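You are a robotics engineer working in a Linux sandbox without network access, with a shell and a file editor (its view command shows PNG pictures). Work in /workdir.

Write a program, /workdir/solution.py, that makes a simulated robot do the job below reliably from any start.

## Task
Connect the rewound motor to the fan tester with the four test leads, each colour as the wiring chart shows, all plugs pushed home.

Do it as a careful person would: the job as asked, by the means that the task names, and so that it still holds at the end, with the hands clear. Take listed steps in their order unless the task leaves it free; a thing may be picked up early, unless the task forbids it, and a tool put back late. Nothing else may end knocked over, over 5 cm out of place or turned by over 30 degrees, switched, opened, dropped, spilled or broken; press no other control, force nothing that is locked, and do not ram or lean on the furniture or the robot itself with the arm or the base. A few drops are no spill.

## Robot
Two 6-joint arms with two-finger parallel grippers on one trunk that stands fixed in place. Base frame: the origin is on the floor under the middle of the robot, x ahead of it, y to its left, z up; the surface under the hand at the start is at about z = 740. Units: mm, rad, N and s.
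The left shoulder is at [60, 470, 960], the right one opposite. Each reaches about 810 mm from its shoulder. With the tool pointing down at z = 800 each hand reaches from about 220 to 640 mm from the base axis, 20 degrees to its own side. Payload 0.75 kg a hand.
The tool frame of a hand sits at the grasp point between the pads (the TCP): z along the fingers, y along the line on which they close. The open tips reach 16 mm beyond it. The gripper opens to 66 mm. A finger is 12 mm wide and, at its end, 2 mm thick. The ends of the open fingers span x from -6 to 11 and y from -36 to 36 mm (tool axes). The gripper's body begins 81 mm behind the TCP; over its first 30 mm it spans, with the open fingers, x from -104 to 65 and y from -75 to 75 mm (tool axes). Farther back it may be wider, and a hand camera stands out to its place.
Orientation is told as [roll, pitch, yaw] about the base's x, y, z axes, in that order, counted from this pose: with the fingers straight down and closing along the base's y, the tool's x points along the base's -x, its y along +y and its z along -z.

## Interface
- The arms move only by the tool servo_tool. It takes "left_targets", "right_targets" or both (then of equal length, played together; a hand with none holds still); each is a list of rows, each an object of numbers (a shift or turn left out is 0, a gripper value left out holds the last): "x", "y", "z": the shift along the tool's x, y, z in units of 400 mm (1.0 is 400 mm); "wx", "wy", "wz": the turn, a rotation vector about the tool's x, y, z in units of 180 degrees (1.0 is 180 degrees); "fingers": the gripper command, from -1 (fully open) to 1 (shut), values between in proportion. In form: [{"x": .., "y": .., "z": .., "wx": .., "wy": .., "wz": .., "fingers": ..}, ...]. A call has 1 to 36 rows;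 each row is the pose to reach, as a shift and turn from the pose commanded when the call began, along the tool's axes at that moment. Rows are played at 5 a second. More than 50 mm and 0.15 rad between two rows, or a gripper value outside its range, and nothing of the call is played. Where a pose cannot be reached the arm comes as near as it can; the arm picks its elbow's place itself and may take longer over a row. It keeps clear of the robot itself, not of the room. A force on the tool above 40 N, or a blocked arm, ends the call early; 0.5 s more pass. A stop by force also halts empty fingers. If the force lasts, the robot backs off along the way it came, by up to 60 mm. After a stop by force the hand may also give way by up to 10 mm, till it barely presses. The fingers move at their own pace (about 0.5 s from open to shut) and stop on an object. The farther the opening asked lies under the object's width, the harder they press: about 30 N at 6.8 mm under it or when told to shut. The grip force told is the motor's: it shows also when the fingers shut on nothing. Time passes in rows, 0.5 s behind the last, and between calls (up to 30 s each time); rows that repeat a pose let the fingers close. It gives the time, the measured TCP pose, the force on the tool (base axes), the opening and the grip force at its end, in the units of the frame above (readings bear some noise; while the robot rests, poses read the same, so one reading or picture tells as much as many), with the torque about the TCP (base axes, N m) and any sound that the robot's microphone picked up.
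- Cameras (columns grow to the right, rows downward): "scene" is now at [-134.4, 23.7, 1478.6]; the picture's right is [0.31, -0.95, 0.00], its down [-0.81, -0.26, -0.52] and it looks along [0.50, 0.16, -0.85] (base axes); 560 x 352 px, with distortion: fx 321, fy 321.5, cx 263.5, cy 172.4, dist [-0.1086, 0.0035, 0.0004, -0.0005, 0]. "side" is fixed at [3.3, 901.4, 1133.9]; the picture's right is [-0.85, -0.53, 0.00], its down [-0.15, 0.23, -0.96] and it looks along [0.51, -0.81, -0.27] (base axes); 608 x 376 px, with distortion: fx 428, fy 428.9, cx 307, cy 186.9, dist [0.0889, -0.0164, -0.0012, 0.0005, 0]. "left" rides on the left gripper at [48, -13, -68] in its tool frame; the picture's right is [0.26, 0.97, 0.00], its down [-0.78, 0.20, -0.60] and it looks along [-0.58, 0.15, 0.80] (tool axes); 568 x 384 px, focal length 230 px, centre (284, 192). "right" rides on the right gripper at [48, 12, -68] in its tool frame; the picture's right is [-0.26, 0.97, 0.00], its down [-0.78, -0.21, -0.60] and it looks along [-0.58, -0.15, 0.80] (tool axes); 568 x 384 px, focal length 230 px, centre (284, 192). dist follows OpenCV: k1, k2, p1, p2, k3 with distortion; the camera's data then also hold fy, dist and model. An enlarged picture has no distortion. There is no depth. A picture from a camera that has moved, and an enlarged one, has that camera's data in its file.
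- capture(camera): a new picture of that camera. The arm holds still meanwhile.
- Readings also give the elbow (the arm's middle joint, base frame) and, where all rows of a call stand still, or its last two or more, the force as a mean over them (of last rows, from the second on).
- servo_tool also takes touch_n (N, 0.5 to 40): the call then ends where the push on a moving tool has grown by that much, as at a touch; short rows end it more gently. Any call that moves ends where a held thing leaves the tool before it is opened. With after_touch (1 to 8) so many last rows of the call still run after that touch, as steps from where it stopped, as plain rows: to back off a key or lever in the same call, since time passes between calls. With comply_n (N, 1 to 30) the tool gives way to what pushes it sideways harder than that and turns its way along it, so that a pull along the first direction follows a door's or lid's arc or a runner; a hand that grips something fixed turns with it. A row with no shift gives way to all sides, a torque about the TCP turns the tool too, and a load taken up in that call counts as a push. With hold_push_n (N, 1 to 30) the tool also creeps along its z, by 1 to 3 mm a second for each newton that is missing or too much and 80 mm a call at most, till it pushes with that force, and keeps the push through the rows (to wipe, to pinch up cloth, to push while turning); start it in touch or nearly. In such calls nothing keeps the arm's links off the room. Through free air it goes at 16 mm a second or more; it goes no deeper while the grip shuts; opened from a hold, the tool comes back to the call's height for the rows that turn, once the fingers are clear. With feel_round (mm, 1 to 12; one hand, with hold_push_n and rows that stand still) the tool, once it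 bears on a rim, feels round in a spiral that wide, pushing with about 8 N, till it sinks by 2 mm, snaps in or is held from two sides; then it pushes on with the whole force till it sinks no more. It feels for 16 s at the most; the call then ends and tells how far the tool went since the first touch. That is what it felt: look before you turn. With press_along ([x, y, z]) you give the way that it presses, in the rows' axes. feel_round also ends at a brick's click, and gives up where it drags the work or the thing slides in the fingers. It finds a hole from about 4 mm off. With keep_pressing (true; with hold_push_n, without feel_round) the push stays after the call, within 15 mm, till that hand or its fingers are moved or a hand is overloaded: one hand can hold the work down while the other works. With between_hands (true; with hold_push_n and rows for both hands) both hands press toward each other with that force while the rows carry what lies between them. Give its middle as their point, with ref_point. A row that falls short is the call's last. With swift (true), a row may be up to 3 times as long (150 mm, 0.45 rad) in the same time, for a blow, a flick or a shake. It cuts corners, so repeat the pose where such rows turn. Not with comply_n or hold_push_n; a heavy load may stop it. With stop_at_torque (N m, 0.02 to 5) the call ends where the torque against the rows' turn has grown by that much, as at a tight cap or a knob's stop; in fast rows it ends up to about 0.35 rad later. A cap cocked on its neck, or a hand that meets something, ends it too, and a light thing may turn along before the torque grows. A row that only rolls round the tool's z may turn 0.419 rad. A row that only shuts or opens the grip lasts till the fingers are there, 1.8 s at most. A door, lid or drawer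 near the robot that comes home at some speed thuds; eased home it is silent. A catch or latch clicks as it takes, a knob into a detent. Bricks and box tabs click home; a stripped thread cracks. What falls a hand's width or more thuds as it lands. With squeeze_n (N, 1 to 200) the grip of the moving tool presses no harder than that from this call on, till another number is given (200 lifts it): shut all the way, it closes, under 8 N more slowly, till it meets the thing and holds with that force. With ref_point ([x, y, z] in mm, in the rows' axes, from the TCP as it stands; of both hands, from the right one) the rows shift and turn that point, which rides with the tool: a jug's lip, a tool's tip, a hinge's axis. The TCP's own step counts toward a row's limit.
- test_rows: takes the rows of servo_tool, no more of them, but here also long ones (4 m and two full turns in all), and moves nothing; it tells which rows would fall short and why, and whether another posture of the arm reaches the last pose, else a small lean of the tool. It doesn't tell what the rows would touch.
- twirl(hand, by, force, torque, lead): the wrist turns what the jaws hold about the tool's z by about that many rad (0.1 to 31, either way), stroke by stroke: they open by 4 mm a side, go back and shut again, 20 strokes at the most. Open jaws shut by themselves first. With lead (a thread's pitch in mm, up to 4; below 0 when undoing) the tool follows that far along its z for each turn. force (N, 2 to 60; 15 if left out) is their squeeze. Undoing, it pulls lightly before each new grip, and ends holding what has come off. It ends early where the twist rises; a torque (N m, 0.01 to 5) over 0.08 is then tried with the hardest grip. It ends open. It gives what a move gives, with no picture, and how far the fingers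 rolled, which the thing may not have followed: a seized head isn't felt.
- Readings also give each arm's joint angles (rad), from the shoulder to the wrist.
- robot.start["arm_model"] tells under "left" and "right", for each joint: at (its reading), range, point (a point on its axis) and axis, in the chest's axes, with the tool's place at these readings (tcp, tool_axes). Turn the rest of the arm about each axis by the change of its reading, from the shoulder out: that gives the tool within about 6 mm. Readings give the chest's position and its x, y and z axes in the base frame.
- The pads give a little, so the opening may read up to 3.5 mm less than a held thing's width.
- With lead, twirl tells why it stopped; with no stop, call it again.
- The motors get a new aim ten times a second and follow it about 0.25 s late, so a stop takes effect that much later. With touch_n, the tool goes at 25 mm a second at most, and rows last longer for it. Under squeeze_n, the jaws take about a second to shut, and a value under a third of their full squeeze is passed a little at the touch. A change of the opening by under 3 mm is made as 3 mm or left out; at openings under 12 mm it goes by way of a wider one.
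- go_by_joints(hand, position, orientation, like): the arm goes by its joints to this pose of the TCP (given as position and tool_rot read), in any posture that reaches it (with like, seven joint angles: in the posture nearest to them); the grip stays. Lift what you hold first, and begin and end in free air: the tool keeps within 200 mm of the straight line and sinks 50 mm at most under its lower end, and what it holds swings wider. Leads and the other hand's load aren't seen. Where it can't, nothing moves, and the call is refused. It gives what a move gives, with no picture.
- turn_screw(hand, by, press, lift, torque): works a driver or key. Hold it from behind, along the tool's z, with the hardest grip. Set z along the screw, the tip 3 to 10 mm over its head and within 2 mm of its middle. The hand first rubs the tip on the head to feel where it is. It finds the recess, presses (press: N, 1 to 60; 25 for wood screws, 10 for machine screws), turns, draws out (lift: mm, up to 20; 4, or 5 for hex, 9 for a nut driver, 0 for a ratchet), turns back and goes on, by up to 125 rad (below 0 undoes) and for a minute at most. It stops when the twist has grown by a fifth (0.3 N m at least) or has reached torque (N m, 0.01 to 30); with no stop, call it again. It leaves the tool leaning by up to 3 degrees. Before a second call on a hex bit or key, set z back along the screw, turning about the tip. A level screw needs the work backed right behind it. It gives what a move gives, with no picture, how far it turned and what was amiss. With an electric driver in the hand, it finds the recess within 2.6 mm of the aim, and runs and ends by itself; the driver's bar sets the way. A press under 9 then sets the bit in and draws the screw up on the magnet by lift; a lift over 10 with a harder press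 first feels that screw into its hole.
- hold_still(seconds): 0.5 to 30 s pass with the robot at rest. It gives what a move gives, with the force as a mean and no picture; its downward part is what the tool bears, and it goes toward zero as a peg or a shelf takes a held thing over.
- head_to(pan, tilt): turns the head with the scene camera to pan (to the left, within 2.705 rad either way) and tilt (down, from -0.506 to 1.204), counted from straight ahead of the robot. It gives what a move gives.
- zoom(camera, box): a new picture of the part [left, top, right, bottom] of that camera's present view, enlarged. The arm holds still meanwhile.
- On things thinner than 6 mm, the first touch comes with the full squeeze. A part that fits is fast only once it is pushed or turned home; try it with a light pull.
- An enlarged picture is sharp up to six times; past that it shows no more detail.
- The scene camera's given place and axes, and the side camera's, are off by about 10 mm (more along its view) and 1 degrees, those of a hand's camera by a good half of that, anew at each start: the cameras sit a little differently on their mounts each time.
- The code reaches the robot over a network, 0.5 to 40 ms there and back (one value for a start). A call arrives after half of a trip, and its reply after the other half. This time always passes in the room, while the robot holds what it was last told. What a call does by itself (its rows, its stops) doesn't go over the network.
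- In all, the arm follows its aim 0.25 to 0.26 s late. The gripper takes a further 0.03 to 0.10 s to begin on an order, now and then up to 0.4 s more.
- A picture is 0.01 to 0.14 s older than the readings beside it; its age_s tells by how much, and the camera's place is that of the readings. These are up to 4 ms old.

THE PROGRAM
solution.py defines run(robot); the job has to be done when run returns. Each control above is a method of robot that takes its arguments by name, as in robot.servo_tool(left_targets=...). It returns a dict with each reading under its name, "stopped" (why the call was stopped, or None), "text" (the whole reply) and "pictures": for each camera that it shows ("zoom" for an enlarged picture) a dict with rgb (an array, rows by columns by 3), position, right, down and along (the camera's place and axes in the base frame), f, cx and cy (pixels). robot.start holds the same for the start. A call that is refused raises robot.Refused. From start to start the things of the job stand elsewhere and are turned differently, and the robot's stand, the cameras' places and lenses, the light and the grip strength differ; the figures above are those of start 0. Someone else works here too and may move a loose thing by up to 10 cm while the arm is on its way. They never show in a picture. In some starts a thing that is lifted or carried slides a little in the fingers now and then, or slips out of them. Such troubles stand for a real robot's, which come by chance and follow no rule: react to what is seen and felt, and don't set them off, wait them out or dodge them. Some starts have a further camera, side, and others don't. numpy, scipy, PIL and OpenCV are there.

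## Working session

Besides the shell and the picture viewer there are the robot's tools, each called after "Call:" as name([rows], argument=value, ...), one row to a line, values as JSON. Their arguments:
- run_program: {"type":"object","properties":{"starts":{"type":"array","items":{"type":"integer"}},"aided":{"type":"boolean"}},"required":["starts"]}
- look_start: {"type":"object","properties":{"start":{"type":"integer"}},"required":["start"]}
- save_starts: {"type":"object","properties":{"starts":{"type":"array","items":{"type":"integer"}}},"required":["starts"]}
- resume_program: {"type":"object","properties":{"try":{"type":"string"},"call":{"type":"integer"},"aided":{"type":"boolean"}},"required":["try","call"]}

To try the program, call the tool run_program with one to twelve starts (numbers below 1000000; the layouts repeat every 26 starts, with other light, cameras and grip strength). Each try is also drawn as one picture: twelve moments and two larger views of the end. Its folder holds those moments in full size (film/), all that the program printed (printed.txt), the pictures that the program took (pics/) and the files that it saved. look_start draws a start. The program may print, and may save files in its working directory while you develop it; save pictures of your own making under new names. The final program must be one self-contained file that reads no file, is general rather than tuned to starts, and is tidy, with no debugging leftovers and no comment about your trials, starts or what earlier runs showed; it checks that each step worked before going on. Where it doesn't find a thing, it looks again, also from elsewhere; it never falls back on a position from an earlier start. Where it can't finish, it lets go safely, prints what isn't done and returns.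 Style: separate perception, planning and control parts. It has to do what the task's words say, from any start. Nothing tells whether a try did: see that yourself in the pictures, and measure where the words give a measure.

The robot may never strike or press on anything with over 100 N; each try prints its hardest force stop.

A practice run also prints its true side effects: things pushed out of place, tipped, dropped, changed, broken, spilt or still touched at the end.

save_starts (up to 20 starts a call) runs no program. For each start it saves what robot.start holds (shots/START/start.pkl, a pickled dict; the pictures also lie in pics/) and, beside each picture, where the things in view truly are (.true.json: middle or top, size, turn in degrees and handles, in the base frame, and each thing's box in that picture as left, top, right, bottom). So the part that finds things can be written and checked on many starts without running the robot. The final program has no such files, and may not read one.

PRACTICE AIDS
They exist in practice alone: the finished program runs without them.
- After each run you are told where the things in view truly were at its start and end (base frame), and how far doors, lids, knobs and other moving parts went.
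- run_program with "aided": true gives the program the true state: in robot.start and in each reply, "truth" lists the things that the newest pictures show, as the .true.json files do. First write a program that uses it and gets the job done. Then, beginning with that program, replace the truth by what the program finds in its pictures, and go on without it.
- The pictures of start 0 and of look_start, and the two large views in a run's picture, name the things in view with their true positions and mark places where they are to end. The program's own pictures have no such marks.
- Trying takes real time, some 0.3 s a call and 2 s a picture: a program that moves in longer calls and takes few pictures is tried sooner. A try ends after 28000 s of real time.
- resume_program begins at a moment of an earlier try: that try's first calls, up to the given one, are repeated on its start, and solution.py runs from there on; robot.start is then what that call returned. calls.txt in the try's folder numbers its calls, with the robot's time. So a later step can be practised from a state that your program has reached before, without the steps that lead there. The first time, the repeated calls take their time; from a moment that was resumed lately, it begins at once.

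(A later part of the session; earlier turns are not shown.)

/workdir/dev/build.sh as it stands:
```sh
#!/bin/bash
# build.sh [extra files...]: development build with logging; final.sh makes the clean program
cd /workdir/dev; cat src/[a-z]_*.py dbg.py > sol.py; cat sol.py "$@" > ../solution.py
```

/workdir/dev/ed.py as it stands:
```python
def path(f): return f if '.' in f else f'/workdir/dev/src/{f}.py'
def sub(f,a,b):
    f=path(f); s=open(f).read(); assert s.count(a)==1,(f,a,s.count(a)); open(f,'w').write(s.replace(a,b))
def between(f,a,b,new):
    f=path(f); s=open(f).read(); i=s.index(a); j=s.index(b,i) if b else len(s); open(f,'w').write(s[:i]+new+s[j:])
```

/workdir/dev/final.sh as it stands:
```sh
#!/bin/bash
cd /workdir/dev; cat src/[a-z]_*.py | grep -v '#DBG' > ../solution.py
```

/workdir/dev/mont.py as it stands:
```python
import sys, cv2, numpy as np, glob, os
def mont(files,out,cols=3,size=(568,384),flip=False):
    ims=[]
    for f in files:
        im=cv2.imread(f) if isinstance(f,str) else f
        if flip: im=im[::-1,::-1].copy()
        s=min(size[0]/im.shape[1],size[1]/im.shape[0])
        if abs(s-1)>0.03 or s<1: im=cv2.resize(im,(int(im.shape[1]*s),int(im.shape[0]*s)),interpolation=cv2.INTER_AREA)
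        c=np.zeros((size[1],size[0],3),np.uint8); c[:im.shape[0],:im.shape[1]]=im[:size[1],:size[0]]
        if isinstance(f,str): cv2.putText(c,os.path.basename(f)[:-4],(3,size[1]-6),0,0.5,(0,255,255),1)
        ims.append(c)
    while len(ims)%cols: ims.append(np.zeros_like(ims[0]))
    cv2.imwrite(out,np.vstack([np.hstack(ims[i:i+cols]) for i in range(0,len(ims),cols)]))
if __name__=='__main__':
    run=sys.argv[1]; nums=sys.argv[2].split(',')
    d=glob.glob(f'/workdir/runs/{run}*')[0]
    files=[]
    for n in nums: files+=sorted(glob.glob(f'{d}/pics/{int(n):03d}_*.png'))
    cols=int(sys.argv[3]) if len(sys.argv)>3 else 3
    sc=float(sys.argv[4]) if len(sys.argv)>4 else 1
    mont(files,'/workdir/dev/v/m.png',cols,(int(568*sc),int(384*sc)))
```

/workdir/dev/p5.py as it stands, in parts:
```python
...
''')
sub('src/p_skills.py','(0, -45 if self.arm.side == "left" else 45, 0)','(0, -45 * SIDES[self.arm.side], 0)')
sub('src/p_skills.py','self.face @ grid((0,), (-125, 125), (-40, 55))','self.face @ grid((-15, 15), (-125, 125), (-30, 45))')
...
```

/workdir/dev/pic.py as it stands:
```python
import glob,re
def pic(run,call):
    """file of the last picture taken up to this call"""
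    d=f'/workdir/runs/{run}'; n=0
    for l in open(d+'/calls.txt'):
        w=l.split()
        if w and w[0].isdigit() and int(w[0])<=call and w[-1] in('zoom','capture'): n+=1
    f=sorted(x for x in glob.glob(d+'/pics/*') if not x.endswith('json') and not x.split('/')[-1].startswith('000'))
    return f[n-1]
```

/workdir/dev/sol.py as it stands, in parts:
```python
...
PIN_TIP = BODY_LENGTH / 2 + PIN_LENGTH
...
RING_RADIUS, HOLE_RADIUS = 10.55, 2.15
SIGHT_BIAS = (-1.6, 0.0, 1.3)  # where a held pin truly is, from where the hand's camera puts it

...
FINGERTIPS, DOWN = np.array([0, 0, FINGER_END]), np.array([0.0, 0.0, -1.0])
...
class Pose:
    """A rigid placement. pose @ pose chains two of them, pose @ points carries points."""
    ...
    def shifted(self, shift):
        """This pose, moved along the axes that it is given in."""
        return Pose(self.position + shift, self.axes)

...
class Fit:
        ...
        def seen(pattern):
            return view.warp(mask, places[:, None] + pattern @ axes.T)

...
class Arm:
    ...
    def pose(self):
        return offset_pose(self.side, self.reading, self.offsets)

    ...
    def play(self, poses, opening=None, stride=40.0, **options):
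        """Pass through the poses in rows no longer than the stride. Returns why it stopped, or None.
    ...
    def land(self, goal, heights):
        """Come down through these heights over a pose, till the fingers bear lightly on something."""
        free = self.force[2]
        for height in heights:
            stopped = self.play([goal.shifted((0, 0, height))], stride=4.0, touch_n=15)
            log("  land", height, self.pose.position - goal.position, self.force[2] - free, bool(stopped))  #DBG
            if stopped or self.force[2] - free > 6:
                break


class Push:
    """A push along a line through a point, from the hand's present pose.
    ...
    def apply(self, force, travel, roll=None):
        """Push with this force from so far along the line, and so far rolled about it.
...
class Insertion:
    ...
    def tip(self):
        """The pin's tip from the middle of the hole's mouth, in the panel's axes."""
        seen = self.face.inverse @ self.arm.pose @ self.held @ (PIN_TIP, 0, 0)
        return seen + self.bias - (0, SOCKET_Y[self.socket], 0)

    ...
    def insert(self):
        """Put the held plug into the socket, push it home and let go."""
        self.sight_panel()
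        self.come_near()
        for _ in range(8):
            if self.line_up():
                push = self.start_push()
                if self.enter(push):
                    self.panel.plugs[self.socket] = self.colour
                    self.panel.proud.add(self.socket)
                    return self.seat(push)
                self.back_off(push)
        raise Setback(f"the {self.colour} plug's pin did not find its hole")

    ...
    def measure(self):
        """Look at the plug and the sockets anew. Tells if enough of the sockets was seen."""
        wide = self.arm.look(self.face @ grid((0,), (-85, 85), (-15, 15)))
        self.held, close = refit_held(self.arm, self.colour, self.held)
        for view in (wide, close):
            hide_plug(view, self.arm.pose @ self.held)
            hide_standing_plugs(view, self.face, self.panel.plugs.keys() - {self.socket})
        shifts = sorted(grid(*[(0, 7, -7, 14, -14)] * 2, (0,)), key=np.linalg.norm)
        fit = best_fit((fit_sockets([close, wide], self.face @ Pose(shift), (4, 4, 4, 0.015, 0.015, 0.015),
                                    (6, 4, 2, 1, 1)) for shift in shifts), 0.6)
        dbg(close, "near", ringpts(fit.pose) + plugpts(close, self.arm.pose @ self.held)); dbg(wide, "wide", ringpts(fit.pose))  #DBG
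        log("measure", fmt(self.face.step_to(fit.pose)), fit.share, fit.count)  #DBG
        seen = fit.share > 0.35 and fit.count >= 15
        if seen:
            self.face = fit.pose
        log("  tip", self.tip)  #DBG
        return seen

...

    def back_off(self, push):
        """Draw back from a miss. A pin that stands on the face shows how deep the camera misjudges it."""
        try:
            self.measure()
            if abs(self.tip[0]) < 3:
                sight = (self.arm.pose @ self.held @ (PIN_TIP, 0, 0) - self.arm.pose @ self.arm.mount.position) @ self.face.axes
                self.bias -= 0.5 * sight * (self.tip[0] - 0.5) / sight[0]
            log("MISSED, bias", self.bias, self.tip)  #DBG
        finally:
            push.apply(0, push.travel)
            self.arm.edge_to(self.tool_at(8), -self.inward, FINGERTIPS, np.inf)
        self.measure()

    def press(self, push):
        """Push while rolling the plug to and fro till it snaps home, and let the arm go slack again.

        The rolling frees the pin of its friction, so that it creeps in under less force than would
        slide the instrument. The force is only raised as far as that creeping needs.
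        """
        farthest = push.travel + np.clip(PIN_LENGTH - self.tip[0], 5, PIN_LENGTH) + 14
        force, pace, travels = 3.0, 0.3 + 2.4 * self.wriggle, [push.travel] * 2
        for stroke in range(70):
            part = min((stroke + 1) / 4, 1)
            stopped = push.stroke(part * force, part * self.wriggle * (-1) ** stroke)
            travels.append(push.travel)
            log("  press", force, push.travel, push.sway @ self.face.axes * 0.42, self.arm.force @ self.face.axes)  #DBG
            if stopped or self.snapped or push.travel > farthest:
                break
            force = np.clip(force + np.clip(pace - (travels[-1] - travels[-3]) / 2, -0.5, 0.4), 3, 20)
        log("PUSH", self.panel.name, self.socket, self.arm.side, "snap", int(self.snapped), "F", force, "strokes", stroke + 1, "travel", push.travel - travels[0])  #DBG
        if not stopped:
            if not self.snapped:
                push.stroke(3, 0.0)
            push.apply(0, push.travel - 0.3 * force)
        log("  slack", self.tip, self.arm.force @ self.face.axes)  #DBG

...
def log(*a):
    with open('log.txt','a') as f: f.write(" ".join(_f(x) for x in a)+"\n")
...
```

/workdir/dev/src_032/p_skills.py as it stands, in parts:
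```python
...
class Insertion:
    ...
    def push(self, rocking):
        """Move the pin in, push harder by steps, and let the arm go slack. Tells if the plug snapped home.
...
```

```bash
cd /workdir/runs; grep -B16 -A6 "call 381" 056_start7/log.txt | cut -c1-160; grep -h -A1 "^soft width" 056_start*/log.txt | grep -v "^--" | paste - - | awk '{print}' | sort -k3 -n -r | head -16
```

```text
      d079_plug
direction -1.00 6.96 1.00
refit [291.7 372.5 742.1] [81.9  2.1 -0.9] 1.00 166
      d080_plug
  edge [-4.   2.7 -1.6] [-0.3 -0.1  0.2]
  edge [ 0.3  1.7 -0.1] [-0.1 -0.1 -0.4]
  edge [-0.2  0.2  0.2] [-0.3 -0.1  0.3]
  land 4.50 [ 3.3 -2.1  6.1] -0.10 False
  land 3.00 [1.3 0.1 3. ] -0.80 False
  land 1.50 [1.2 0.1 1.7] -2.10 False
  land 0.00 [1.  0.1 1.5] 4.30 False
  land -1.50 [1.2 0.2 1.3] 17.30 False
refit [291.7 373.  742.1] [82.   3.5 -1.1] 0.90 131
      d081_plug
astride -0.16 -1.23 1.26 [-1.7  0.5 21.3]
soft width 21.00 [-1.2  1.2 25. ]
   stopped: stopped in row 1 (left hand): the force on the tool passed its limit at 40 N (the readings are from after the  call 381
width 13.20 [ 1.4 -1.7 -1.5]
TROUBLE the fingers did not close on the yellow plug alone call 382
PRINT Setback: the fingers did not close on the yellow plug alone.
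track motor 0 0.98 [ 0. -0.  0.][0. 0. 0.]
track tester 0 0.95 [ 0.  -2.2  0. ][0.  0.  1.2]
lying black ((1.00 [232. 284.] 69.50) (0.88 [ 291.  -389.5] 14.50))
soft width 23.50 [-9.2 -2.  22.4]	width 11.90 [-9.6 -1.6 20.6]
soft width 22.60 [-8.3  1.2 19.1]	width 11.90 [-7.  -1.1 24.9]
soft width 21.90 [-8.7 -6.2 16.9]	width 11.80 [-9.9 -5.4 17. ]
soft width 21.00 [-1.2  1.2 25. ]	   stopped: stopped in row 1 (left hand): the force on the tool passed its limit at 40 N (the readings are from after the  call 381
soft width 20.30 [-7.   1.8 17.3]	width 11.80 [-7.2  2.1 17.2]
soft width 17.90 [-6.   4.  20.6]	width 11.90 [-5.   3.1 20.1]
soft width 15.60 [ 2.9  2.6 12.1]	width 11.90 [ 2.8  4.6 12.6]
soft width 15.40 [-0.7  2.7 10.4]	width 11.90 [-1.6  1.8  9.1]
soft width 15.10 [-5.3 -1.5 14.7]	width 11.90 [-5.7 -3.2 15.8]
soft width 15.10 [-10.2   2.9  21.1]	width 11.90 [-12.3   3.8  20.2]
soft width 15.00 [0.1 0.8 6.9]	width 12.00 [ 0.1 -0.2  4.8]
soft width 14.80 [-7.4  2.4 10.4]	width 12.20 [-3.5 -0.2  8.8]
soft width 14.80 [-2.7  1.3  5.4]	width 14.20 [-4.6  0.6  7.6]
soft width 14.60 [0.8 2.4 0.4]	width 12.30 [-2.9 -3.3  2.1]
soft width 12.90 [ 2.1 -1.8 11.9]	width 11.80 [ 1.3 -0.9 12.7]
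soft width 12.70 [-4.7 -3.1 10.9]	width 11.90 [-4.  -2.6 10.6]
```

```bash
cd /workdir/dev; python3 - <<'EOF'
from ed import *
sub('a_head','SIGHT_BIAS = (-1.6, 0.0, 1.3)','SIGHT_BIAS = (-1.6, 0.0, 1.1)')
sub('p_skills','''        """Look at the plug and the sockets anew. Tells if enough of the sockets was seen."""''','''        """Look at the plug and the sockets anew. Tells if enough of the sockets was seen.

        A single ring tells little of its distance, so the fit keeps close to the pose known so far.
        """''')
sub('p_skills','''self.face @ Pose(shift), (4, 4, 4, 0.015, 0.015, 0.015),
                                    (6, 4, 2, 1, 1)) for shift in shifts), 0.6)''','''self.face @ Pose(shift), (1, 1, 1, 0.01, 0.01, 0.01),
                                    (6, 4, 2, 1, 1), self.face) for shift in shifts), 0.6)''')
between('p_skills','    def back_off(self, push):','    def press(self, push):','''    def learn_from_miss(self):
        """A pin that stands on the face shows how deep the camera misjudges it."""
        self.measure()
        if abs(self.tip[0]) < 3:
            sight = self.held @ (PIN_TIP, 0, 0) - self.arm.mount.position
            sight = self.arm.pose.axes @ sight @ self.face.axes
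            self.bias -= 0.5 * sight * (self.tip[0] - 0.5) / sight[0]
        log("MISSED, bias", self.bias, self.tip)  #DBG

''')
sub('p_skills','''                self.back_off(push)
''','''                try:
                    self.learn_from_miss()
                finally:
                    push.apply(0, push.travel - 6)
''')
sub('m_arm','''            if stopped or self.force[2] - free > 6:
                break
''','''            if stopped or self.force[2] - free > 6:
                break
        if self.force[2] - free > 12:
            self.play([self.pose.shifted(-2 * DOWN)])
''')
EOF
cat > t38.py <<'EOF'
# does the tight prior keep the ring fit from reaching a truly displaced panel?
from sol import *
import sol,json,glob
sol.log=lambda *a:None
EOF
./build.sh; sed -n 1,40p t29.py
```

```text
import sys,re,glob,numpy as np
np.set_printoptions(precision=1,suppress=True,linewidth=200)
R=[]
for d in sorted(sum((glob.glob(f'/workdir/runs/{a}*') for a in sys.argv[1:]),[])):
    k=0
    for l in open(d+'/log.txt'):
        n=[float(x) for x in re.findall(r'-?\d+\.?\d*',l)]
        if l.startswith('CHOICE'): w=l.split(); what=w[1][:3]+w[2][0]+w[4][1]
        if l.startswith('twist'): k=0
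        if l.startswith('PUSH'): k=-99
        if l.startswith('measure'):
            R.append((d.split('/')[-1],what,k,n[-2],n[-1],np.array(n[:3]))); k+=1
for name,sel in (('first',lambda k:k==0),('later',lambda k:k>0)):
    A=np.array([(r[3],r[4],np.linalg.norm(r[5])) for r in R if sel(r[2])]); print(name,len(A)); print(np.percentile(A,(0,2,5,10,25,50,75,95,100),axis=0).T.round(2).tolist())
for r in R:
    if r[2]>=0 and (r[4]<22 or r[3]<0.55): print(*r)
```

Call:
run_program(starts=[29,26,27,28,31,32,34,36])

```text
start 29: the program ran to its end; ended at 857 s after 559 calls; force stops 0; side effects: none; picture: runs/057_start29/film.png
truly, at the start (base frame, mm): yellow test lead middle [371.0, 112.0, 743.0]; yellow test plug middle [388.0, 383.0, 746.0], turned -9.0 degrees; yellow test plug middle [345.0, -158.0, 746.0], turned -178.0 degrees; black test lead middle [468.0, 158.0, 743.0]; black test plug middle [427.0, 415.0, 746.0], turned 126.0 degrees; black test plug middle [509.0, -99.0, 746.0], turned -35.0 degrees; red test lead middle [382.0, 8.0, 743.0]; red test plug middle [355.0, 277.0, 746.0], turned -100.0 degrees; red test plug middle [415.0, -260.0, 746.0], turned -32.0 degrees; blue test lead middle [476.0, 91.0, 743.0]; blue test plug middle [503.0, 350.0, 746.0], turned -77.0 degrees; blue test plug middle [456.0, -167.0, 746.0], turned -121.0 degrees; fan tester middle [624.0, -74.0, 815.0], turned -98.0 degrees; cabin fan rotor middle [387.0, -424.0, 754.0], turned -50.0 degrees; rewound motor middle [595.0, 172.0, 805.0], turned -83.0 degrees
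truly, at the end (base frame, mm): yellow test lead middle [400.0, 32.0, 758.0]; yellow test plug middle [517.0, 93.0, 788.0], turned -82.0 degrees; yellow test plug middle [543.0, -86.0, 788.0], turned -98.0 degrees; black test lead middle [427.0, 122.0, 760.0]; black test plug middle [508.0, 184.0, 788.0], turned -82.0 degrees; black test plug middle [555.0, 5.0, 788.0], turned -100.0 degrees; red test lead middle [410.0, 42.0, 760.0]; red test plug middle [501.0, 230.0, 788.0], turned -81.0 degrees; red test plug middle [536.0, -132.0, 788.0], turned 85.0 degrees; blue test lead middle [413.0, 54.0, 757.0]; blue test plug middle [513.0, 139.0, 788.0], turned -82.0 degrees; blue test plug middle [550.0, -41.0, 788.0], turned -98.0 degrees; knurled thumb screw middle [342.0, -572.0, 757.0], turned -90.0 degrees; knurled thumb screw middle [388.0, -572.0, 757.0], turned -90.0 degrees; cabin fan rotor middle [387.0, -424.0, 754.0], turned -50.0 degrees; cabin fan rear guard middle [570.0, -510.0, 762.0], turned -78.0 degrees
All eight plugs are home, as the wiring chart shows.

start 26: the program ran to its end; ended at 1706 s after 966 calls; force stops 0; side effects: none; picture: runs/057_start26/film.png
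truly, at the start (base frame, mm): yellow test lead middle [472.0, 235.0, 743.0]; yellow test plug middle [443.0, 498.0, 746.0], turned -48.0 degrees; yellow test plug middle [505.0, -28.0, 746.0], turned -42.0 degrees; black test lead middle [337.0, 149.0, 743.0]; black test plug middle [362.0, 409.0, 746.0], turned -102.0 degrees; black test plug middle [313.0, -109.0, 746.0], turned -33.0 degrees; red test lead middle [381.0, 112.0, 743.0]; red test plug middle [415.0, 383.0, 746.0], turned -129.0 degrees; red test plug middle [351.0, -158.0, 746.0], turned -26.0 degrees; blue test lead middle [478.0, 146.0, 743.0]; blue test plug middle [476.0, 406.0, 746.0], turned 172.0 degrees; blue test plug middle [471.0, -114.0, 746.0], turned 7.0 degrees; rewound motor middle [608.0, 296.0, 805.0], turned -82.0 degrees; fan tester middle [626.0, 34.0, 815.0], turned -104.0 degrees; cabin fan rotor middle [387.0, -324.0, 754.0], turned -50.0 degrees
truly, at the end (base frame, mm): yellow test lead middle [425.0, 165.0, 761.0]; yellow test plug middle [532.0, 215.0, 788.0], turned -83.0 degrees; yellow test plug middle [544.0, 31.0, 788.0], turned 77.0 degrees; black test lead middle [415.0, 185.0, 763.0]; black test plug middle [518.0, 306.0, 788.0], turned -79.0 degrees; black test plug middle [566.0, 120.0, 788.0], turned 67.0 degrees; red test lead middle [413.0, 170.0, 758.0]; red test plug middle [512.0, 351.0, 788.0], turned -79.0 degrees; red test plug middle [532.0, -14.0, 788.0], turned -105.0 degrees; blue test lead middle [342.0, 145.0, 732.0]; blue test plug middle [526.0, 260.0, 788.0], turned -78.0 degrees; blue test plug middle [242.0, 101.0, 594.0], turned 174.0 degrees; knurled thumb screw middle [342.0, -472.0, 757.0], turned -90.0 degrees; knurled thumb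 screw middle [388.0, -472.0, 757.0], turned -90.0 degrees; cabin fan rotor middle [387.0, -324.0, 754.0], turned -50.0 degrees; cabin fan rear guard middle [570.0, -410.0, 762.0], turned -78.0 degrees
Setback: the yellow plug does not sit well in the fingers.
Setback: no loose plug was found within reach.
Setback: no loose plug was found within reach.
Setback: no loose plug was found within reach.
Setback: no loose plug was found within reach.
Setback: no loose plug was found within reach.
Setback: no loose plug was found within reach.
Setback: no loose plug was found within reach.
Setback: no loose plug was found within reach.
Not done: the blue lead is not plugged into the tester.

start 27: the program ran to its end; ended at 824 s after 543 calls; force stops 0; side effects: none; picture: runs/057_start27/film.png
truly, at the start (base frame, mm): yellow test lead middle [335.0, 129.0, 743.0]; yellow test plug middle [382.0, 397.0, 746.0], turned 25.0 degrees; yellow test plug middle [280.0, -137.0, 746.0], turned 39.0 degrees; black test lead middle [325.0, 114.0, 745.0]; black test plug middle [323.0, 373.0, 746.0], turned -144.0 degrees; black test plug middle [320.0, -143.0, 746.0], turned -46.0 degrees; red test lead middle [371.0, 0.0, 743.0]; red test plug middle [379.0, 272.0, 746.0], turned -163.0 degrees; red test plug middle [379.0, -270.0, 746.0], turned -1.0 degrees; blue test lead middle [433.0, -51.0, 743.0]; blue test plug middle [399.0, 207.0, 746.0], turned -144.0 degrees; blue test plug middle [469.0, -308.0, 746.0], turned -10.0 degrees; fan tester middle [533.0, -48.0, 815.0], turned -91.0 degrees; rewound motor middle [558.0, 204.0, 805.0], turned -75.0 degrees; cabin fan rotor middle [337.0, -424.0, 754.0], turned -50.0 degrees
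truly, at the end (base frame, mm): yellow test lead middle [341.0, 49.0, 761.0]; yellow test plug middle [491.0, 117.0, 788.0], turned -75.0 degrees; yellow test plug middle [454.0, -69.0, 788.0], turned -93.0 degrees; black test lead middle [335.0, 91.0, 764.0]; black test plug middle [469.0, 206.0, 788.0], turned 105.0 degrees; black test plug middle [456.0, 23.0, 788.0], turned -99.0 degrees; red test lead middle [353.0, 55.0, 756.0]; red test plug middle [457.0, 250.0, 788.0], turned 103.0 degrees; red test plug middle [454.0, -115.0, 788.0], turned -93.0 degrees; blue test lead middle [342.0, 61.0, 758.0]; blue test plug middle [480.0, 161.0, 788.0], turned -75.0 degrees; blue test plug middle [456.0, -23.0, 788.0], turned -93.0 degrees; knurled thumb screw middle [338.0, -572.0, 757.0], turned -90.0 degrees; knurled thumb screw middle [292.0, -572.0, 757.0], turned -90.0 degrees; cabin fan rotor middle [337.0, -424.0, 754.0], turned -50.0 degrees; cabin fan rear guard middle [520.0, -510.0, 762.0], turned -78.0 degrees
All eight plugs are home, as the wiring chart shows.

start 28: the program ran to its end; ended at 792 s after 518 calls; force stops 0; side effects: none; picture: runs/057_start28/film.png
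truly, at the start (base frame, mm): yellow test lead middle [271.0, 111.0, 743.0]; yellow test plug middle [246.0, 382.0, 746.0], turned -20.0 degrees; yellow test plug middle [295.0, -159.0, 746.0], turned -27.0 degrees; black test lead middle [347.0, 186.0, 743.0]; black test plug middle [364.0, 446.0, 746.0], turned 34.0 degrees; black test plug middle [320.0, -71.0, 746.0], turned 18.0 degrees; red test lead middle [344.0, 94.0, 743.0]; red test plug middle [310.0, 361.0, 746.0], turned -29.0 degrees; red test plug middle [356.0, -173.0, 746.0], turned -23.0 degrees; blue test lead middle [450.0, 85.0, 743.0]; blue test plug middle [424.0, 344.0, 746.0], turned -145.0 degrees; blue test plug middle [478.0, -173.0, 746.0], turned -12.0 degrees; fan tester middle [577.0, -27.0, 815.0], turned -88.0 degrees; rewound motor middle [558.0, 225.0, 805.0], turned -91.0 degrees; cabin fan rotor middle [337.0, -374.0, 754.0], turned -50.0 degrees
truly, at the end (base frame, mm): yellow test lead middle [350.0, 53.0, 761.0]; yellow test plug middle [470.0, 158.0, 788.0], turned -90.0 degrees; yellow test plug middle [499.0, -53.0, 788.0], turned -84.0 degrees; black test lead middle [359.0, 148.0, 758.0]; black test plug middle [471.0, 250.0, 788.0], turned -88.0 degrees; black test plug middle [496.0, 39.0, 788.0], turned 93.0 degrees; red test lead middle [388.0, 94.0, 762.0]; red test plug middle [473.0, 296.0, 788.0], turned -91.0 degrees; red test plug middle [500.0, -99.0, 788.0], turned 94.0 degrees; blue test lead middle [374.0, 118.0, 758.0]; blue test plug middle [471.0, 204.0, 788.0], turned -89.0 degrees; blue test plug middle [498.0, -7.0, 788.0], turned -89.0 degrees; knurled thumb screw middle [338.0, -522.0, 757.0], turned -90.0 degrees; knurled thumb screw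 middle [292.0, -522.0, 757.0], turned -90.0 degrees; cabin fan rotor middle [337.0, -374.0, 754.0], turned -50.0 degrees; cabin fan rear guard middle [520.0, -460.0, 762.0], turned -78.0 degrees
All eight plugs are home, as the wiring chart shows.

start 31: the program ran to its end; ended at 811 s after 526 calls; force stops 0; side effects: none; picture: runs/057_start31/film.png
truly, at the start (base frame, mm): yellow test lead middle [334.0, 120.0, 743.0]; yellow test plug middle [334.0, 391.0, 746.0], turned -25.0 degrees; yellow test plug middle [298.0, -145.0, 746.0], turned 152.0 degrees; black test lead middle [347.0, 3.0, 744.0]; black test plug middle [316.0, 257.0, 748.0], turned -8.0 degrees; black test plug middle [349.0, -253.0, 746.0], turned -91.0 degrees; red test lead middle [400.0, -53.0, 743.0]; red test plug middle [403.0, 220.0, 746.0], turned -121.0 degrees; red test plug middle [399.0, -324.0, 746.0], turned -24.0 degrees; blue test lead middle [437.0, 64.0, 743.0]; blue test plug middle [413.0, 324.0, 746.0], turned -146.0 degrees; blue test plug middle [464.0, -194.0, 746.0], turned -12.0 degrees; fan tester middle [591.0, -136.0, 815.0], turned -94.0 degrees; rewound motor middle [584.0, 110.0, 805.0], turned -95.0 degrees; cabin fan rotor middle [337.0, -474.0, 754.0], turned -50.0 degrees
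truly, at the end (base frame, mm): yellow test lead middle [375.0, -16.0, 761.0]; yellow test plug middle [491.0, 50.0, 788.0], turned -95.0 degrees; yellow test plug middle [510.0, -153.0, 788.0], turned -92.0 degrees; black test lead middle [381.0, 31.0, 761.0]; black test plug middle [500.0, 141.0, 788.0], turned -94.0 degrees; black test plug middle [517.0, -61.0, 788.0], turned 89.0 degrees; red test lead middle [410.0, -2.0, 757.0]; red test plug middle [504.0, 187.0, 788.0], turned -94.0 degrees; red test plug middle [508.0, -199.0, 788.0], turned -96.0 degrees; blue test lead middle [382.0, 13.0, 758.0]; blue test plug middle [495.0, 96.0, 788.0], turned -95.0 degrees; blue test plug middle [514.0, -107.0, 788.0], turned -96.0 degrees; knurled thumb screw middle [338.0, -622.0, 757.0], turned -90.0 degrees; knurled thumb screw middle [292.0, -622.0, 757.0], turned -90.0 degrees; cabin fan rotor middle [337.0, -474.0, 754.0], turned -50.0 degrees; cabin fan rear guard middle [520.0, -560.0, 762.0], turned -78.0 degrees
All eight plugs are home, as the wiring chart shows.

start 32: the program ran to its end; ended at 1463 s after 930 calls; force stops 0; side effects: none; picture: runs/057_start32/film.png
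truly, at the start (base frame, mm): yellow test lead middle [379.0, 145.0, 743.0]; yellow test plug middle [427.0, 413.0, 746.0], turned -36.0 degrees; yellow test plug middle [331.0, -123.0, 746.0], turned -43.0 degrees; black test lead middle [505.0, 158.0, 743.0]; black test plug middle [543.0, 415.0, 746.0], turned -107.0 degrees; black test plug middle [454.0, -94.0, 746.0], turned 178.0 degrees; red test lead middle [442.0, 22.0, 743.0]; red test plug middle [449.0, 294.0, 746.0], turned -127.0 degrees; red test plug middle [443.0, -249.0, 746.0], turned -38.0 degrees; blue test lead middle [495.0, 18.0, 743.0]; blue test plug middle [493.0, 274.0, 746.0], turned -133.0 degrees; blue test plug middle [503.0, -240.0, 746.0], turned -21.0 degrees; rewound motor middle [605.0, 182.0, 805.0], turned -97.0 degrees; fan tester middle [580.0, -60.0, 815.0], turned -93.0 degrees
truly, at the end (base frame, mm): yellow test lead middle [378.0, 50.0, 757.0]; yellow test plug middle [509.0, 126.0, 788.0], turned -96.0 degrees; yellow test plug middle [499.0, -80.0, 788.0], turned -94.0 degrees; black test lead middle [391.0, 142.0, 760.0]; black test plug middle [521.0, 217.0, 787.0], turned -88.0 degrees; black test plug middle [504.0, 12.0, 788.0], turned -93.0 degrees; red test lead middle [421.0, 74.0, 759.0]; red test plug middle [528.0, 263.0, 788.0], turned 82.0 degrees; red test plug middle [498.0, -126.0, 788.0], turned -94.0 degrees; blue test lead middle [316.0, 62.0, 707.0]; blue test plug middle [249.0, 114.0, 503.0], turned 23.0 degrees; blue test plug middle [502.0, -34.0, 788.0], turned -94.0 degrees; knurled thumb screw middle [342.0, -572.0, 757.0], turned -90.0 degrees; knurled thumb screw middle [388.0, -572.0, 757.0], turned -90.0 degrees; cabin fan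 rotor middle [387.0, -424.0, 754.0], turned -50.0 degrees; cabin fan rear guard middle [570.0, -510.0, 762.0], turned -78.0 degrees
Setback: the blue plug does not sit well in the fingers.
Setback: the fingers did not close on the black plug alone.
Setback: the fingers did not close on the black plug alone.
Setback: the fingers did not get astride the black plug.
Setback: the motor's sockets are out of sight.
Setback: the red plug does not sit well in the fingers.
Setback: the fingers did not get astride the red plug.
Setback: the red plug does not sit well in the fingers.
Setback: no loose plug was found within reach.
Not done: the blue lead is not plugged into the motor.

start 34: the program ran to its end; ended at 1144 s after 669 calls; force stops 0; side effects: none; picture: runs/057_start34/film.png
truly, at the start (base frame, mm): yellow test lead middle [247.0, 47.0, 743.0]; yellow test plug middle [252.0, 319.0, 746.0], turned -27.0 degrees; yellow test plug middle [242.0, -225.0, 746.0], turned -33.0 degrees; black test lead middle [298.0, 52.0, 743.0]; black test plug middle [319.0, 312.0, 746.0], turned -100.0 degrees; black test plug middle [279.0, -207.0, 746.0], turned -32.0 degrees; red test lead middle [399.0, 137.0, 743.0]; red test plug middle [397.0, 409.0, 746.0], turned -109.0 degrees; red test plug middle [403.0, -133.0, 746.0], turned -1.0 degrees; blue test lead middle [364.0, 59.0, 743.0]; blue test plug middle [446.0, 298.0, 746.0], turned -158.0 degrees; blue test plug middle [337.0, -197.0, 746.0], turned -46.0 degrees; fan tester middle [550.0, -46.0, 815.0], turned -104.0 degrees; rewound motor middle [565.0, 212.0, 805.0], turned -79.0 degrees
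truly, at the end (base frame, mm): yellow test lead middle [353.0, 69.0, 762.0]; yellow test plug middle [493.0, 128.0, 788.0], turned -78.0 degrees; yellow test plug middle [468.0, -56.0, 788.0], turned 82.0 degrees; black test lead middle [363.0, 100.0, 762.0]; black test plug middle [476.0, 218.0, 788.0], turned -76.0 degrees; black test plug middle [487.0, 34.0, 788.0], turned 81.0 degrees; red test lead middle [355.0, 87.0, 757.0]; red test plug middle [467.0, 263.0, 788.0], turned -76.0 degrees; red test plug middle [459.0, -101.0, 788.0], turned -103.0 degrees; blue test lead middle [353.0, 84.0, 758.0]; blue test plug middle [485.0, 173.0, 788.0], turned -77.0 degrees; blue test plug middle [477.0, -11.0, 788.0], turned -108.0 degrees; knurled thumb screw middle [292.0, -522.0, 757.0], turned -90.0 degrees; knurled thumb screw middle [338.0, -522.0, 757.0], turned -90.0 degrees; cabin fan rotor middle [337.0, -374.0, 754.0], turned -50.0 degrees; cabin fan rear guard middle [520.0, -460.0, 762.0], turned -78.0 degrees
Setback: the black plug is not where it was seen.
Setback: the black plug is not where it was seen.
Setback: the black plug is not where it was seen.
Setback: the black plug is not where it was seen.
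All eight plugs are home, as the wiring chart shows.

start 36: the program ran to its end; ended at 840 s after 540 calls; force stops 0; side effects: none; picture: runs/057_start36/film.png
truly, at the start (base frame, mm): yellow test lead middle [297.0, 197.0, 743.0]; yellow test plug middle [294.0, 469.0, 746.0], turned -25.0 degrees; yellow test plug middle [301.0, -75.0, 746.0], turned -32.0 degrees; black test lead middle [328.0, 57.0, 743.0]; black test plug middle [347.0, 317.0, 746.0], turned -100.0 degrees; black test plug middle [310.0, -202.0, 746.0], turned -32.0 degrees; red test lead middle [396.0, 124.0, 743.0]; red test plug middle [401.0, 397.0, 746.0], turned -121.0 degrees; red test plug middle [394.0, -147.0, 746.0], turned -24.0 degrees; blue test lead middle [481.0, 44.0, 743.0]; blue test plug middle [426.0, 298.0, 746.0], turned -139.0 degrees; blue test plug middle [539.0, -209.0, 746.0], turned -5.0 degrees; fan tester middle [588.0, -11.0, 815.0], turned -86.0 degrees; cabin fan rotor middle [337.0, -374.0, 754.0], turned -50.0 degrees; rewound motor middle [571.0, 236.0, 805.0], turned -79.0 degrees
truly, at the end (base frame, mm): yellow test lead middle [369.0, 49.0, 761.0]; yellow test plug middle [500.0, 152.0, 788.0], turned -78.0 degrees; yellow test plug middle [512.0, -40.0, 788.0], turned -86.0 degrees; black test lead middle [367.0, 129.0, 760.0]; black test plug middle [482.0, 242.0, 788.0], turned -76.0 degrees; black test plug middle [505.0, 52.0, 788.0], turned 95.0 degrees; red test lead middle [394.0, 87.0, 757.0]; red test plug middle [474.0, 288.0, 788.0], turned -76.0 degrees; red test plug middle [515.0, -86.0, 788.0], turned -87.0 degrees; blue test lead middle [376.0, 84.0, 757.0]; blue test plug middle [491.0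, 197.0, 788.0], turned -78.0 degrees; blue test plug middle [507.0, 6.0, 788.0], turned -87.0 degrees; knurled thumb screw middle [338.0, -522.0, 757.0], turned -90.0 degrees; knurled thumb screw middle [292.0, -522.0, 757.0], turned -90.0 degrees; cabin fan rotor middle [337.0, -374.0, 754.0], turned -50.0 degrees; cabin fan rear guard middle [520.0, -460.0, 762.0], turned -78.0 degrees
All eight plugs are home, as the wiring chart shows.
```

```bash
cd /workdir/dev; cp -r src src_057; python3 summ.py 057_start26 057_start32 057_start34 | cut -c1-330; python3 summ.py 057_start29 057_start27 057_start28 057_start31 057_start36 | grep -E "==|TOW|lay|ROLL|\[|a\(.*a\(" | cut -c1-200
```

```text
== 057_start26
  blu/m l t20 r-20 s-15 @53 a(-1 -1 1) sw16 w12 i0/12 z-1 p-0 e4(0.4 0.4)>(5.8 -0.2 -0.4) SNAP F6 n12 d7
  yel/t l t30 r20 s30 @111 a(0 1 2) sw14 w12 lay aside ([410.  -10.  746.5] -57.84) <<Setback: the yellow plug does not sit well in the fingers.>>
  blu/t r t15 r0 s180 TOW0 @144 a(-1 3 -0) sw12 w12 lay aside ([330.   90.  746.5] -91.75)
  yel/m l t20 r0 s0 @177 a(0 -1 1) sw15 w12 i0/12 z1 p0 e2(-0.2 -0.1)>(4.0 0.1 -1.2) SNAP F7 n16 d8
  yel/t l t30 r0 s0 @238 a(1 0 1) sw12 w12 i-10/12 z0 p10 e4(0.0 -0.3)>(6.5 -0.4 -0.2) SNAP F6 n12 d7
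  bla/m l t20 r0 s0 @298 a(0 -2 1) sw13 w12 i5/12 z1 p0 e2(0.6 -0.6)>(7.2 0.8 -0.6) SNAP F4 n8 d5
  red/m l t20 r-5 s0 @350 a(0 -2 1) sw13 w12 i5/12 z1 p1 e2(-0.3 0.2)>(5.6 -0.1 -0.3) SNAP F6 n14 d8
  red/t r t25 r5 s15 @409 a(-1 0 1) sw13 w12 i25/12 z-0 p4 e6(-0.1 -0.0)>(7.4 1.1 0.3) SNAP F4 n8 d6
  bla/t l t30 r0 s0 @470 a(2 2 3) sw12 w12 i5/12 z1 p10 e2(-0.0 0.1)>(7.2 0.5 -0.4) SNAP F5 n10 d6 <<Setback: no loose plug was found within reach.>> <<Setback: no loose plug was found within reach.>> <<Setback: no loose plug was found within reach.>> <<Setback: no loose plug was found within reach.>> <<Setback: no loose plug wa
== 057_start32
  blu/m l t20 r-20 s-15 @61 a(-0 -0 -1) sw15 w14 lay aside ([330.  210.  746.5] 68.13) <<Setback: the blue plug does not sit well in the fingers.>>
  bla/t l t25 r20 s15 @93 a(-1 0 4) sw0 w0 <<Setback: the fingers did not close on the black plug alone.>>
  bla/t l t30 r20 s30 @120 a(2 1 8) a(0 0 4) sw0 w0 <<Setback: the fingers did not close on the black plug alone.>>
  bla/t r t35 r20 s30 @158 ROLLED 17.01 9.41 30.00 a(-14 -4 7) a(-3 2 10) a(-15 -4 6) <<Setback: the fingers did not get astride the black plug.>>
  bla/t r t35 r20 s30 @204 a(-1 2 3) sw15 w12 i15/12 z-0 p16 e9(0.4 -0.1)>(8.5 0.1 -0.3) SNAP F7 n13 d6
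  blu/t r t35 r0 s180 TOW0 @270 a(1 2 1) sw12 w12 lay aside ([ 350.  -150.   746.5] -91.42)
  bla/m l t15 r-15 s0 @300 a(1 -1 -2) sw14 w12 i0/12 z2 p-5 lay aside ([330.  290.  746.5] -6.24) <<Setback: the motor's sockets are out of sight.>>
  red/t r t25 r10 s0 @346 a(-1 -0 1) sw12 w12 i0/12 z0 p6 e3(0.0 -0.5)>(7.2 0.1 -0.1) SNAP F6 n11 d5
  red/m l t20 r-5 s-15 @406 a(-1 -2 -1) sw13 w12 lay aside ([350.  270.  746.5] 72.50) <<Setback: the red plug does not sit well in the fingers.>>
  blu/t r t30 r0 s15 @438 a(-2 -0 1) sw13 w12 i5/12 z-0 p10 e4(-0.1 -0.1)>(5.6 0.0 0.4) SNAP F7 n15 d8
  yel/m l t20 r0 s0 @504 a(0 1 -1) sw12 w12 i0/12 z1 p-1 e7(0.0 -0.3)>(5.4 -0.2 0.1) SNAP F6 n14 d9
  yel/t r t25 r5 s15 @575 a(-2 1 1) sw13 w12 i0/12 z0 p4 e3(0.4 -0.4)>(4.6 0.4 -0.0) SNAP F8 n15 d8
  red/m l t20 r0 s0 @638 a(-13 -1 -1) a(-16 -3 -2) a(-14 -0 -0) <<Setback: the fingers did not get astride the red plug.>>
  red/m l t25 r0 s0 @692 a(-15 -3 1) a(-4 -2 4) sw12 w12 lay aside ([390.  270.  746.5] 79.66) <<Setback: the red plug does not sit well in the fingers.>>
  red/m l t20 r0 s0 @738 a(1 1 -1) sw12 w12 i0/12 z0 p-1 e8(-0.2 -0.7)>(7.9 0.4 -0.9) SNAP F6 n19 d13
  bla/m l t20 r0 s0 @812 a(1 -0 -0) sw12 w12 i0/12 z1 p-1 e7(0.3 -0.2)>(7.4 0.3 -0.1) SNAP F6 n18 d11 <<Setback: no loose plug was found within reach.>> <<Not done: the blue lead is not plugged into the motor.>>
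== 057_start34
  blu/m l t25 r-10 s-15 @60 a(0 -3 1) sw13 w12 i0/12 z-0 p6 e6(-0.8 0.2)>(6.6 0.1 -0.1) SNAP F6 n12 d7
  red/t r t25 r20 s15 @120 a(-2 -0 1) sw16 w12 i5/12 z-1 p5 e6(-0.5 -0.5)>(4.3 1.3 -0.1) SNAP F6 n17 d11
  red/m l t20 r-10 s0 @189 a(-0 0 1) sw13 w12 i5/12 z0 p-0 e2(-0.0 0.0)>(7.4 -0.4 -0.1) SNAP F3 n6 d6
  bla/m l t20 r0 s0 @240 a(-0 -1 0) sw13 w12 i5/12 z1 p1 e4(-0.6 -0.1)>(7.4 0.1 0.1) SNAP F6 n12 d6
  blu/t r t30 r5 s0 @301 a(-1 -0 2) sw12 w12 i10/7 z-0 p10 e8(0.5 0.4)>(5.4 1.6 0.1) SNAP F9 n26 d8
  bla/t l t35 r10 s0 @381
  bla/t r t15 r0 s0 TOW0 @385 <<Setback: the black plug is not where it was seen.>>
  bla/t l t35 r10 s0 @398
  bla/t r t-15 r-5 s0 TOW28 @402
  bla/t r t-15 r30 s0 TOW28 @408
  bla/t r t0 r-20 s0 TOW0 @412 <<Setback: the black plug is not where it was seen.>>
  bla/t r t-30 r0 s0 TOW28 @422
  bla/t r t-15 r-30 s0 TOW28 @426
  bla/t r t-15 r-5 s0 TOW28 @429 <<Setback: the black plug is not where it was seen.>>
  yel/m l t30 r10 s15 @440 a(-1 -2 1) sw12 w12 i-10/12 z-0 p11 e2(-0.2 0.0)>(7.1 -0.6 0.2) SNAP F5 n10 d4
  yel/t r t30 r-10 s-15 @497 a(-1 0 2) sw12 w12 i5/12 z-0 p10 e2(-0.3 -0.5)>(3.5 1.2 0.1) SNAP F8 n18 d9
  bla/t l t35 r10 s0 @561
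  bla/t r t30 r5 s180 TOW28 @565
  bla/t r t-30 r-15 s0 TOW28 @570 <<Setback: the black plug is not where it was seen.>>
  bla/t r t35 r0 s180 TOW0 @578 a(-1 -1 2) sw12 w12 lay aside ([350.   90.  746.5] -93.91)
  bla/t l t25 r5 s0 @609 ROLLED -42.59 2.05 -30.00 a(1 2 -2) sw12 w12 i-5/12 z-1 p6 e2(-0.1 -0.1)>(7.0 -0.3 -0.4) SNAP F6 n12 d7 <<All eight plugs are home, as the wiring chart shows.>>
== 057_start27
== 057_start28
  blu/t r t-30 r5 s0 TOW28 @56 a(-1 1 1) sw3 w3 lay aside ([390.  -90.  746.5] -84.59)
== 057_start29
  bla/t r t15 r-35 s165 TOW28 @59 a(-2 2 -1) sw2 w2 lay aside ([430.   30.  746.5] -90.00)
  bla/t l t35 r0 s0 @211 a(0 3 4) a(-0 1 2) sw12 w12 i-5/12 z-2 p15 e4(0.5 0.1)>(8.3 0.3 -0.2) SNAP F3 n7 d6
== 057_start31
== 057_start36
  blu/t r t15 r-15 s180 TOW0 @112 a(1 1 0) sw12 w12 lay aside ([350.  -50.  746.5] -69.41)
```

View /workdir/runs/057_start26/film.png

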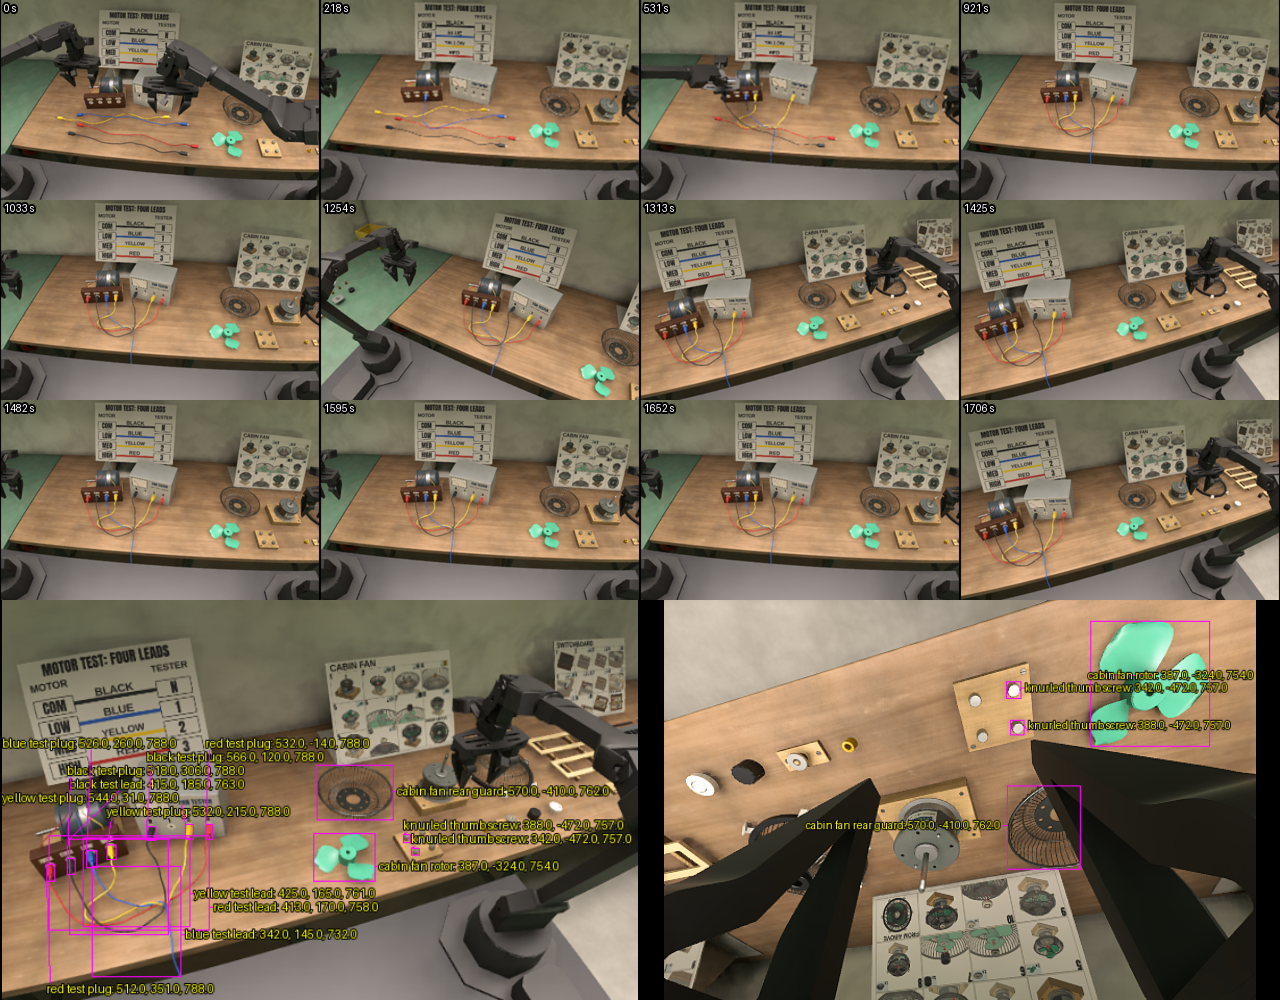

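```bash
cd /workdir/dev; cat > heads.py <<'EOF'
import sys,glob,json
from mont import mont
from pic import pic
run=sys.argv[1]; calls=[int(c) for c in sys.argv[2].split(',')]
mont([pic(run,c) for c in calls],'v/a.jpg',int(sys.argv[3]) if len(sys.argv)>3 else 3,(560,352))
EOF
sed -n 140,180p ../runs/057_start26/calls.txt | awk '{printf "%s:%s:%s ",$1,$2,$NF}'; echo; grep -n -A45 "call 144" ../runs/057_start26/log.txt | cut -c1-140 | grep -v land; python3 heads.py 057_start26 143,144,176,177,238,298
```

```text
140:274.6:servo_tool 141:274.6:zoom 142:275.4:zoom 143:276.1:zoom 144:276.1:zoom 145:285.8:servo_tool 146:287.7:servo_tool 147:287.8:zoom 148:287.8:zoom 149:289.9:servo_tool 150:289.9:zoom 151:290.9:servo_tool 152:291.6:servo_tool 153:291.6:zoom 154:293.3:servo_tool 155:294.9:servo_tool 156:296.1:servo_tool 157:296.8:servo_tool 158:297.6:servo_tool 159:298.3:servo_tool 160:299.2:servo_tool 161:300.1:servo_tool 162:300.2:zoom 163:302.9:servo_tool 164:304.2:servo_tool 165:306.2:servo_tool 166:312.5:servo_tool 167:313.6:servo_tool 168:314.4:servo_tool 169:316.1:servo_tool 170:318.1:servo_tool 171:320.2:servo_tool 172:328.0:servo_tool 173:332.3:servo_tool 174:332.3:zoom 175:333.0:zoom 176:333.7:zoom 177:333.7:zoom 178:343.0:servo_tool 179:343.7:servo_tool 180:343.7:zoom 
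178:CHOICE blue tester 0.00 (right 15.00 0.00 180.00 0 True) call 144
179-sight ((1.28 [-1.5 14.   0. ] -2.50))
180-refit [ 475.5 -108.   742.4] [-91.6  -0.5  -0.1] 1.00 152
181-      d032_plug
182-direction 1.00 0.00 1.00
183-cover 0.00
184-SEEN [-15.   -1.6  -4.1][ 0.   0.  -3.1] 0.00
185-refit [ 476.6 -110.1  741.9] [-91.4   3.1   0.4] 0.90 144
186-      d033_plug
187-direction 1.00 0.00 1.00
188-refit [ 476.6 -111.1  742.9] [-91.9   3.6   0. ] 0.86 130
189-      d034_plug
190-  edge [ 1.1 -4.1  0.9] [0.1 0.1 0.3]
191-  edge [-0.6  0.5 -1.5] [ 0.1 -0.   0. ]
198-refit [ 476.  -112.   744.7] [-91.9   0.2  -0.2] 0.96 134
199-      d035_plug
200-astride -1.25 3.42 -0.38 [-4.8 -4.9 10.7]
201-soft width 12.40 [-5.3 -5.1 10.3]
202-width 12.10 [-5.8 -5.9 10.7]
203-lay aside ([330.   90.  746.5] -91.75)
204-track tester 0 0.99 [-0. -0.  0.][ 0.  0. -0.]
205-track motor 0 0.98 [-0. -0.  0.][0. 0. 0.]
206-lying black ((1.28 [363.5 415.5] 81.50) (1.28 [ 312. -118.] -96.00) (0.98 [ 595.5 -448. ] -132.00) (0.90 [ 579.5 -390. ] 120.00) (0.89 [
207-lying blue ()
208-lying yellow ((1.30 [399.5 -22.5] -62.50) (1.30 [447. 522.] 86.50) (0.81 [412.5 219.5] 89.00))
209-lying red ((1.29 [418.5 391. ] 81.50) (1.29 [ 352.  -167.5] -96.00))
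210-CHOICE yellow motor 0.00 (left 20.00 0.00 0.00 0.00 False) call 177
211-sight ((1.30 [-2.  -5.5  0. ] 0.00))
212-refit [445.  517.9 741.3] [87.1  1.1 -0.2] 1.00 164
213-      d036_plug
214-direction -1.00 6.82 1.00
215-cover 0.00
216-SEEN [-4.2  1.8 -5.2][0.  0.  0.6] 0.00
217-refit [444.2 516.1 741.3] [87.4  2.2 -0.6] 1.00 175
218-      d037_plug
219-direction -1.00 6.90 1.00
220-refit [444.4 515.9 741.7] [87.4  2.2 -1. ] 0.99 164
221-      d038_plug
222-  edge [-3.7 -0.7 -1.5] [-0.5 -0.2  0.5]
223-  edge [-0.5  0.6 -0.3] [ 0.1  0.1 -0. ]
```

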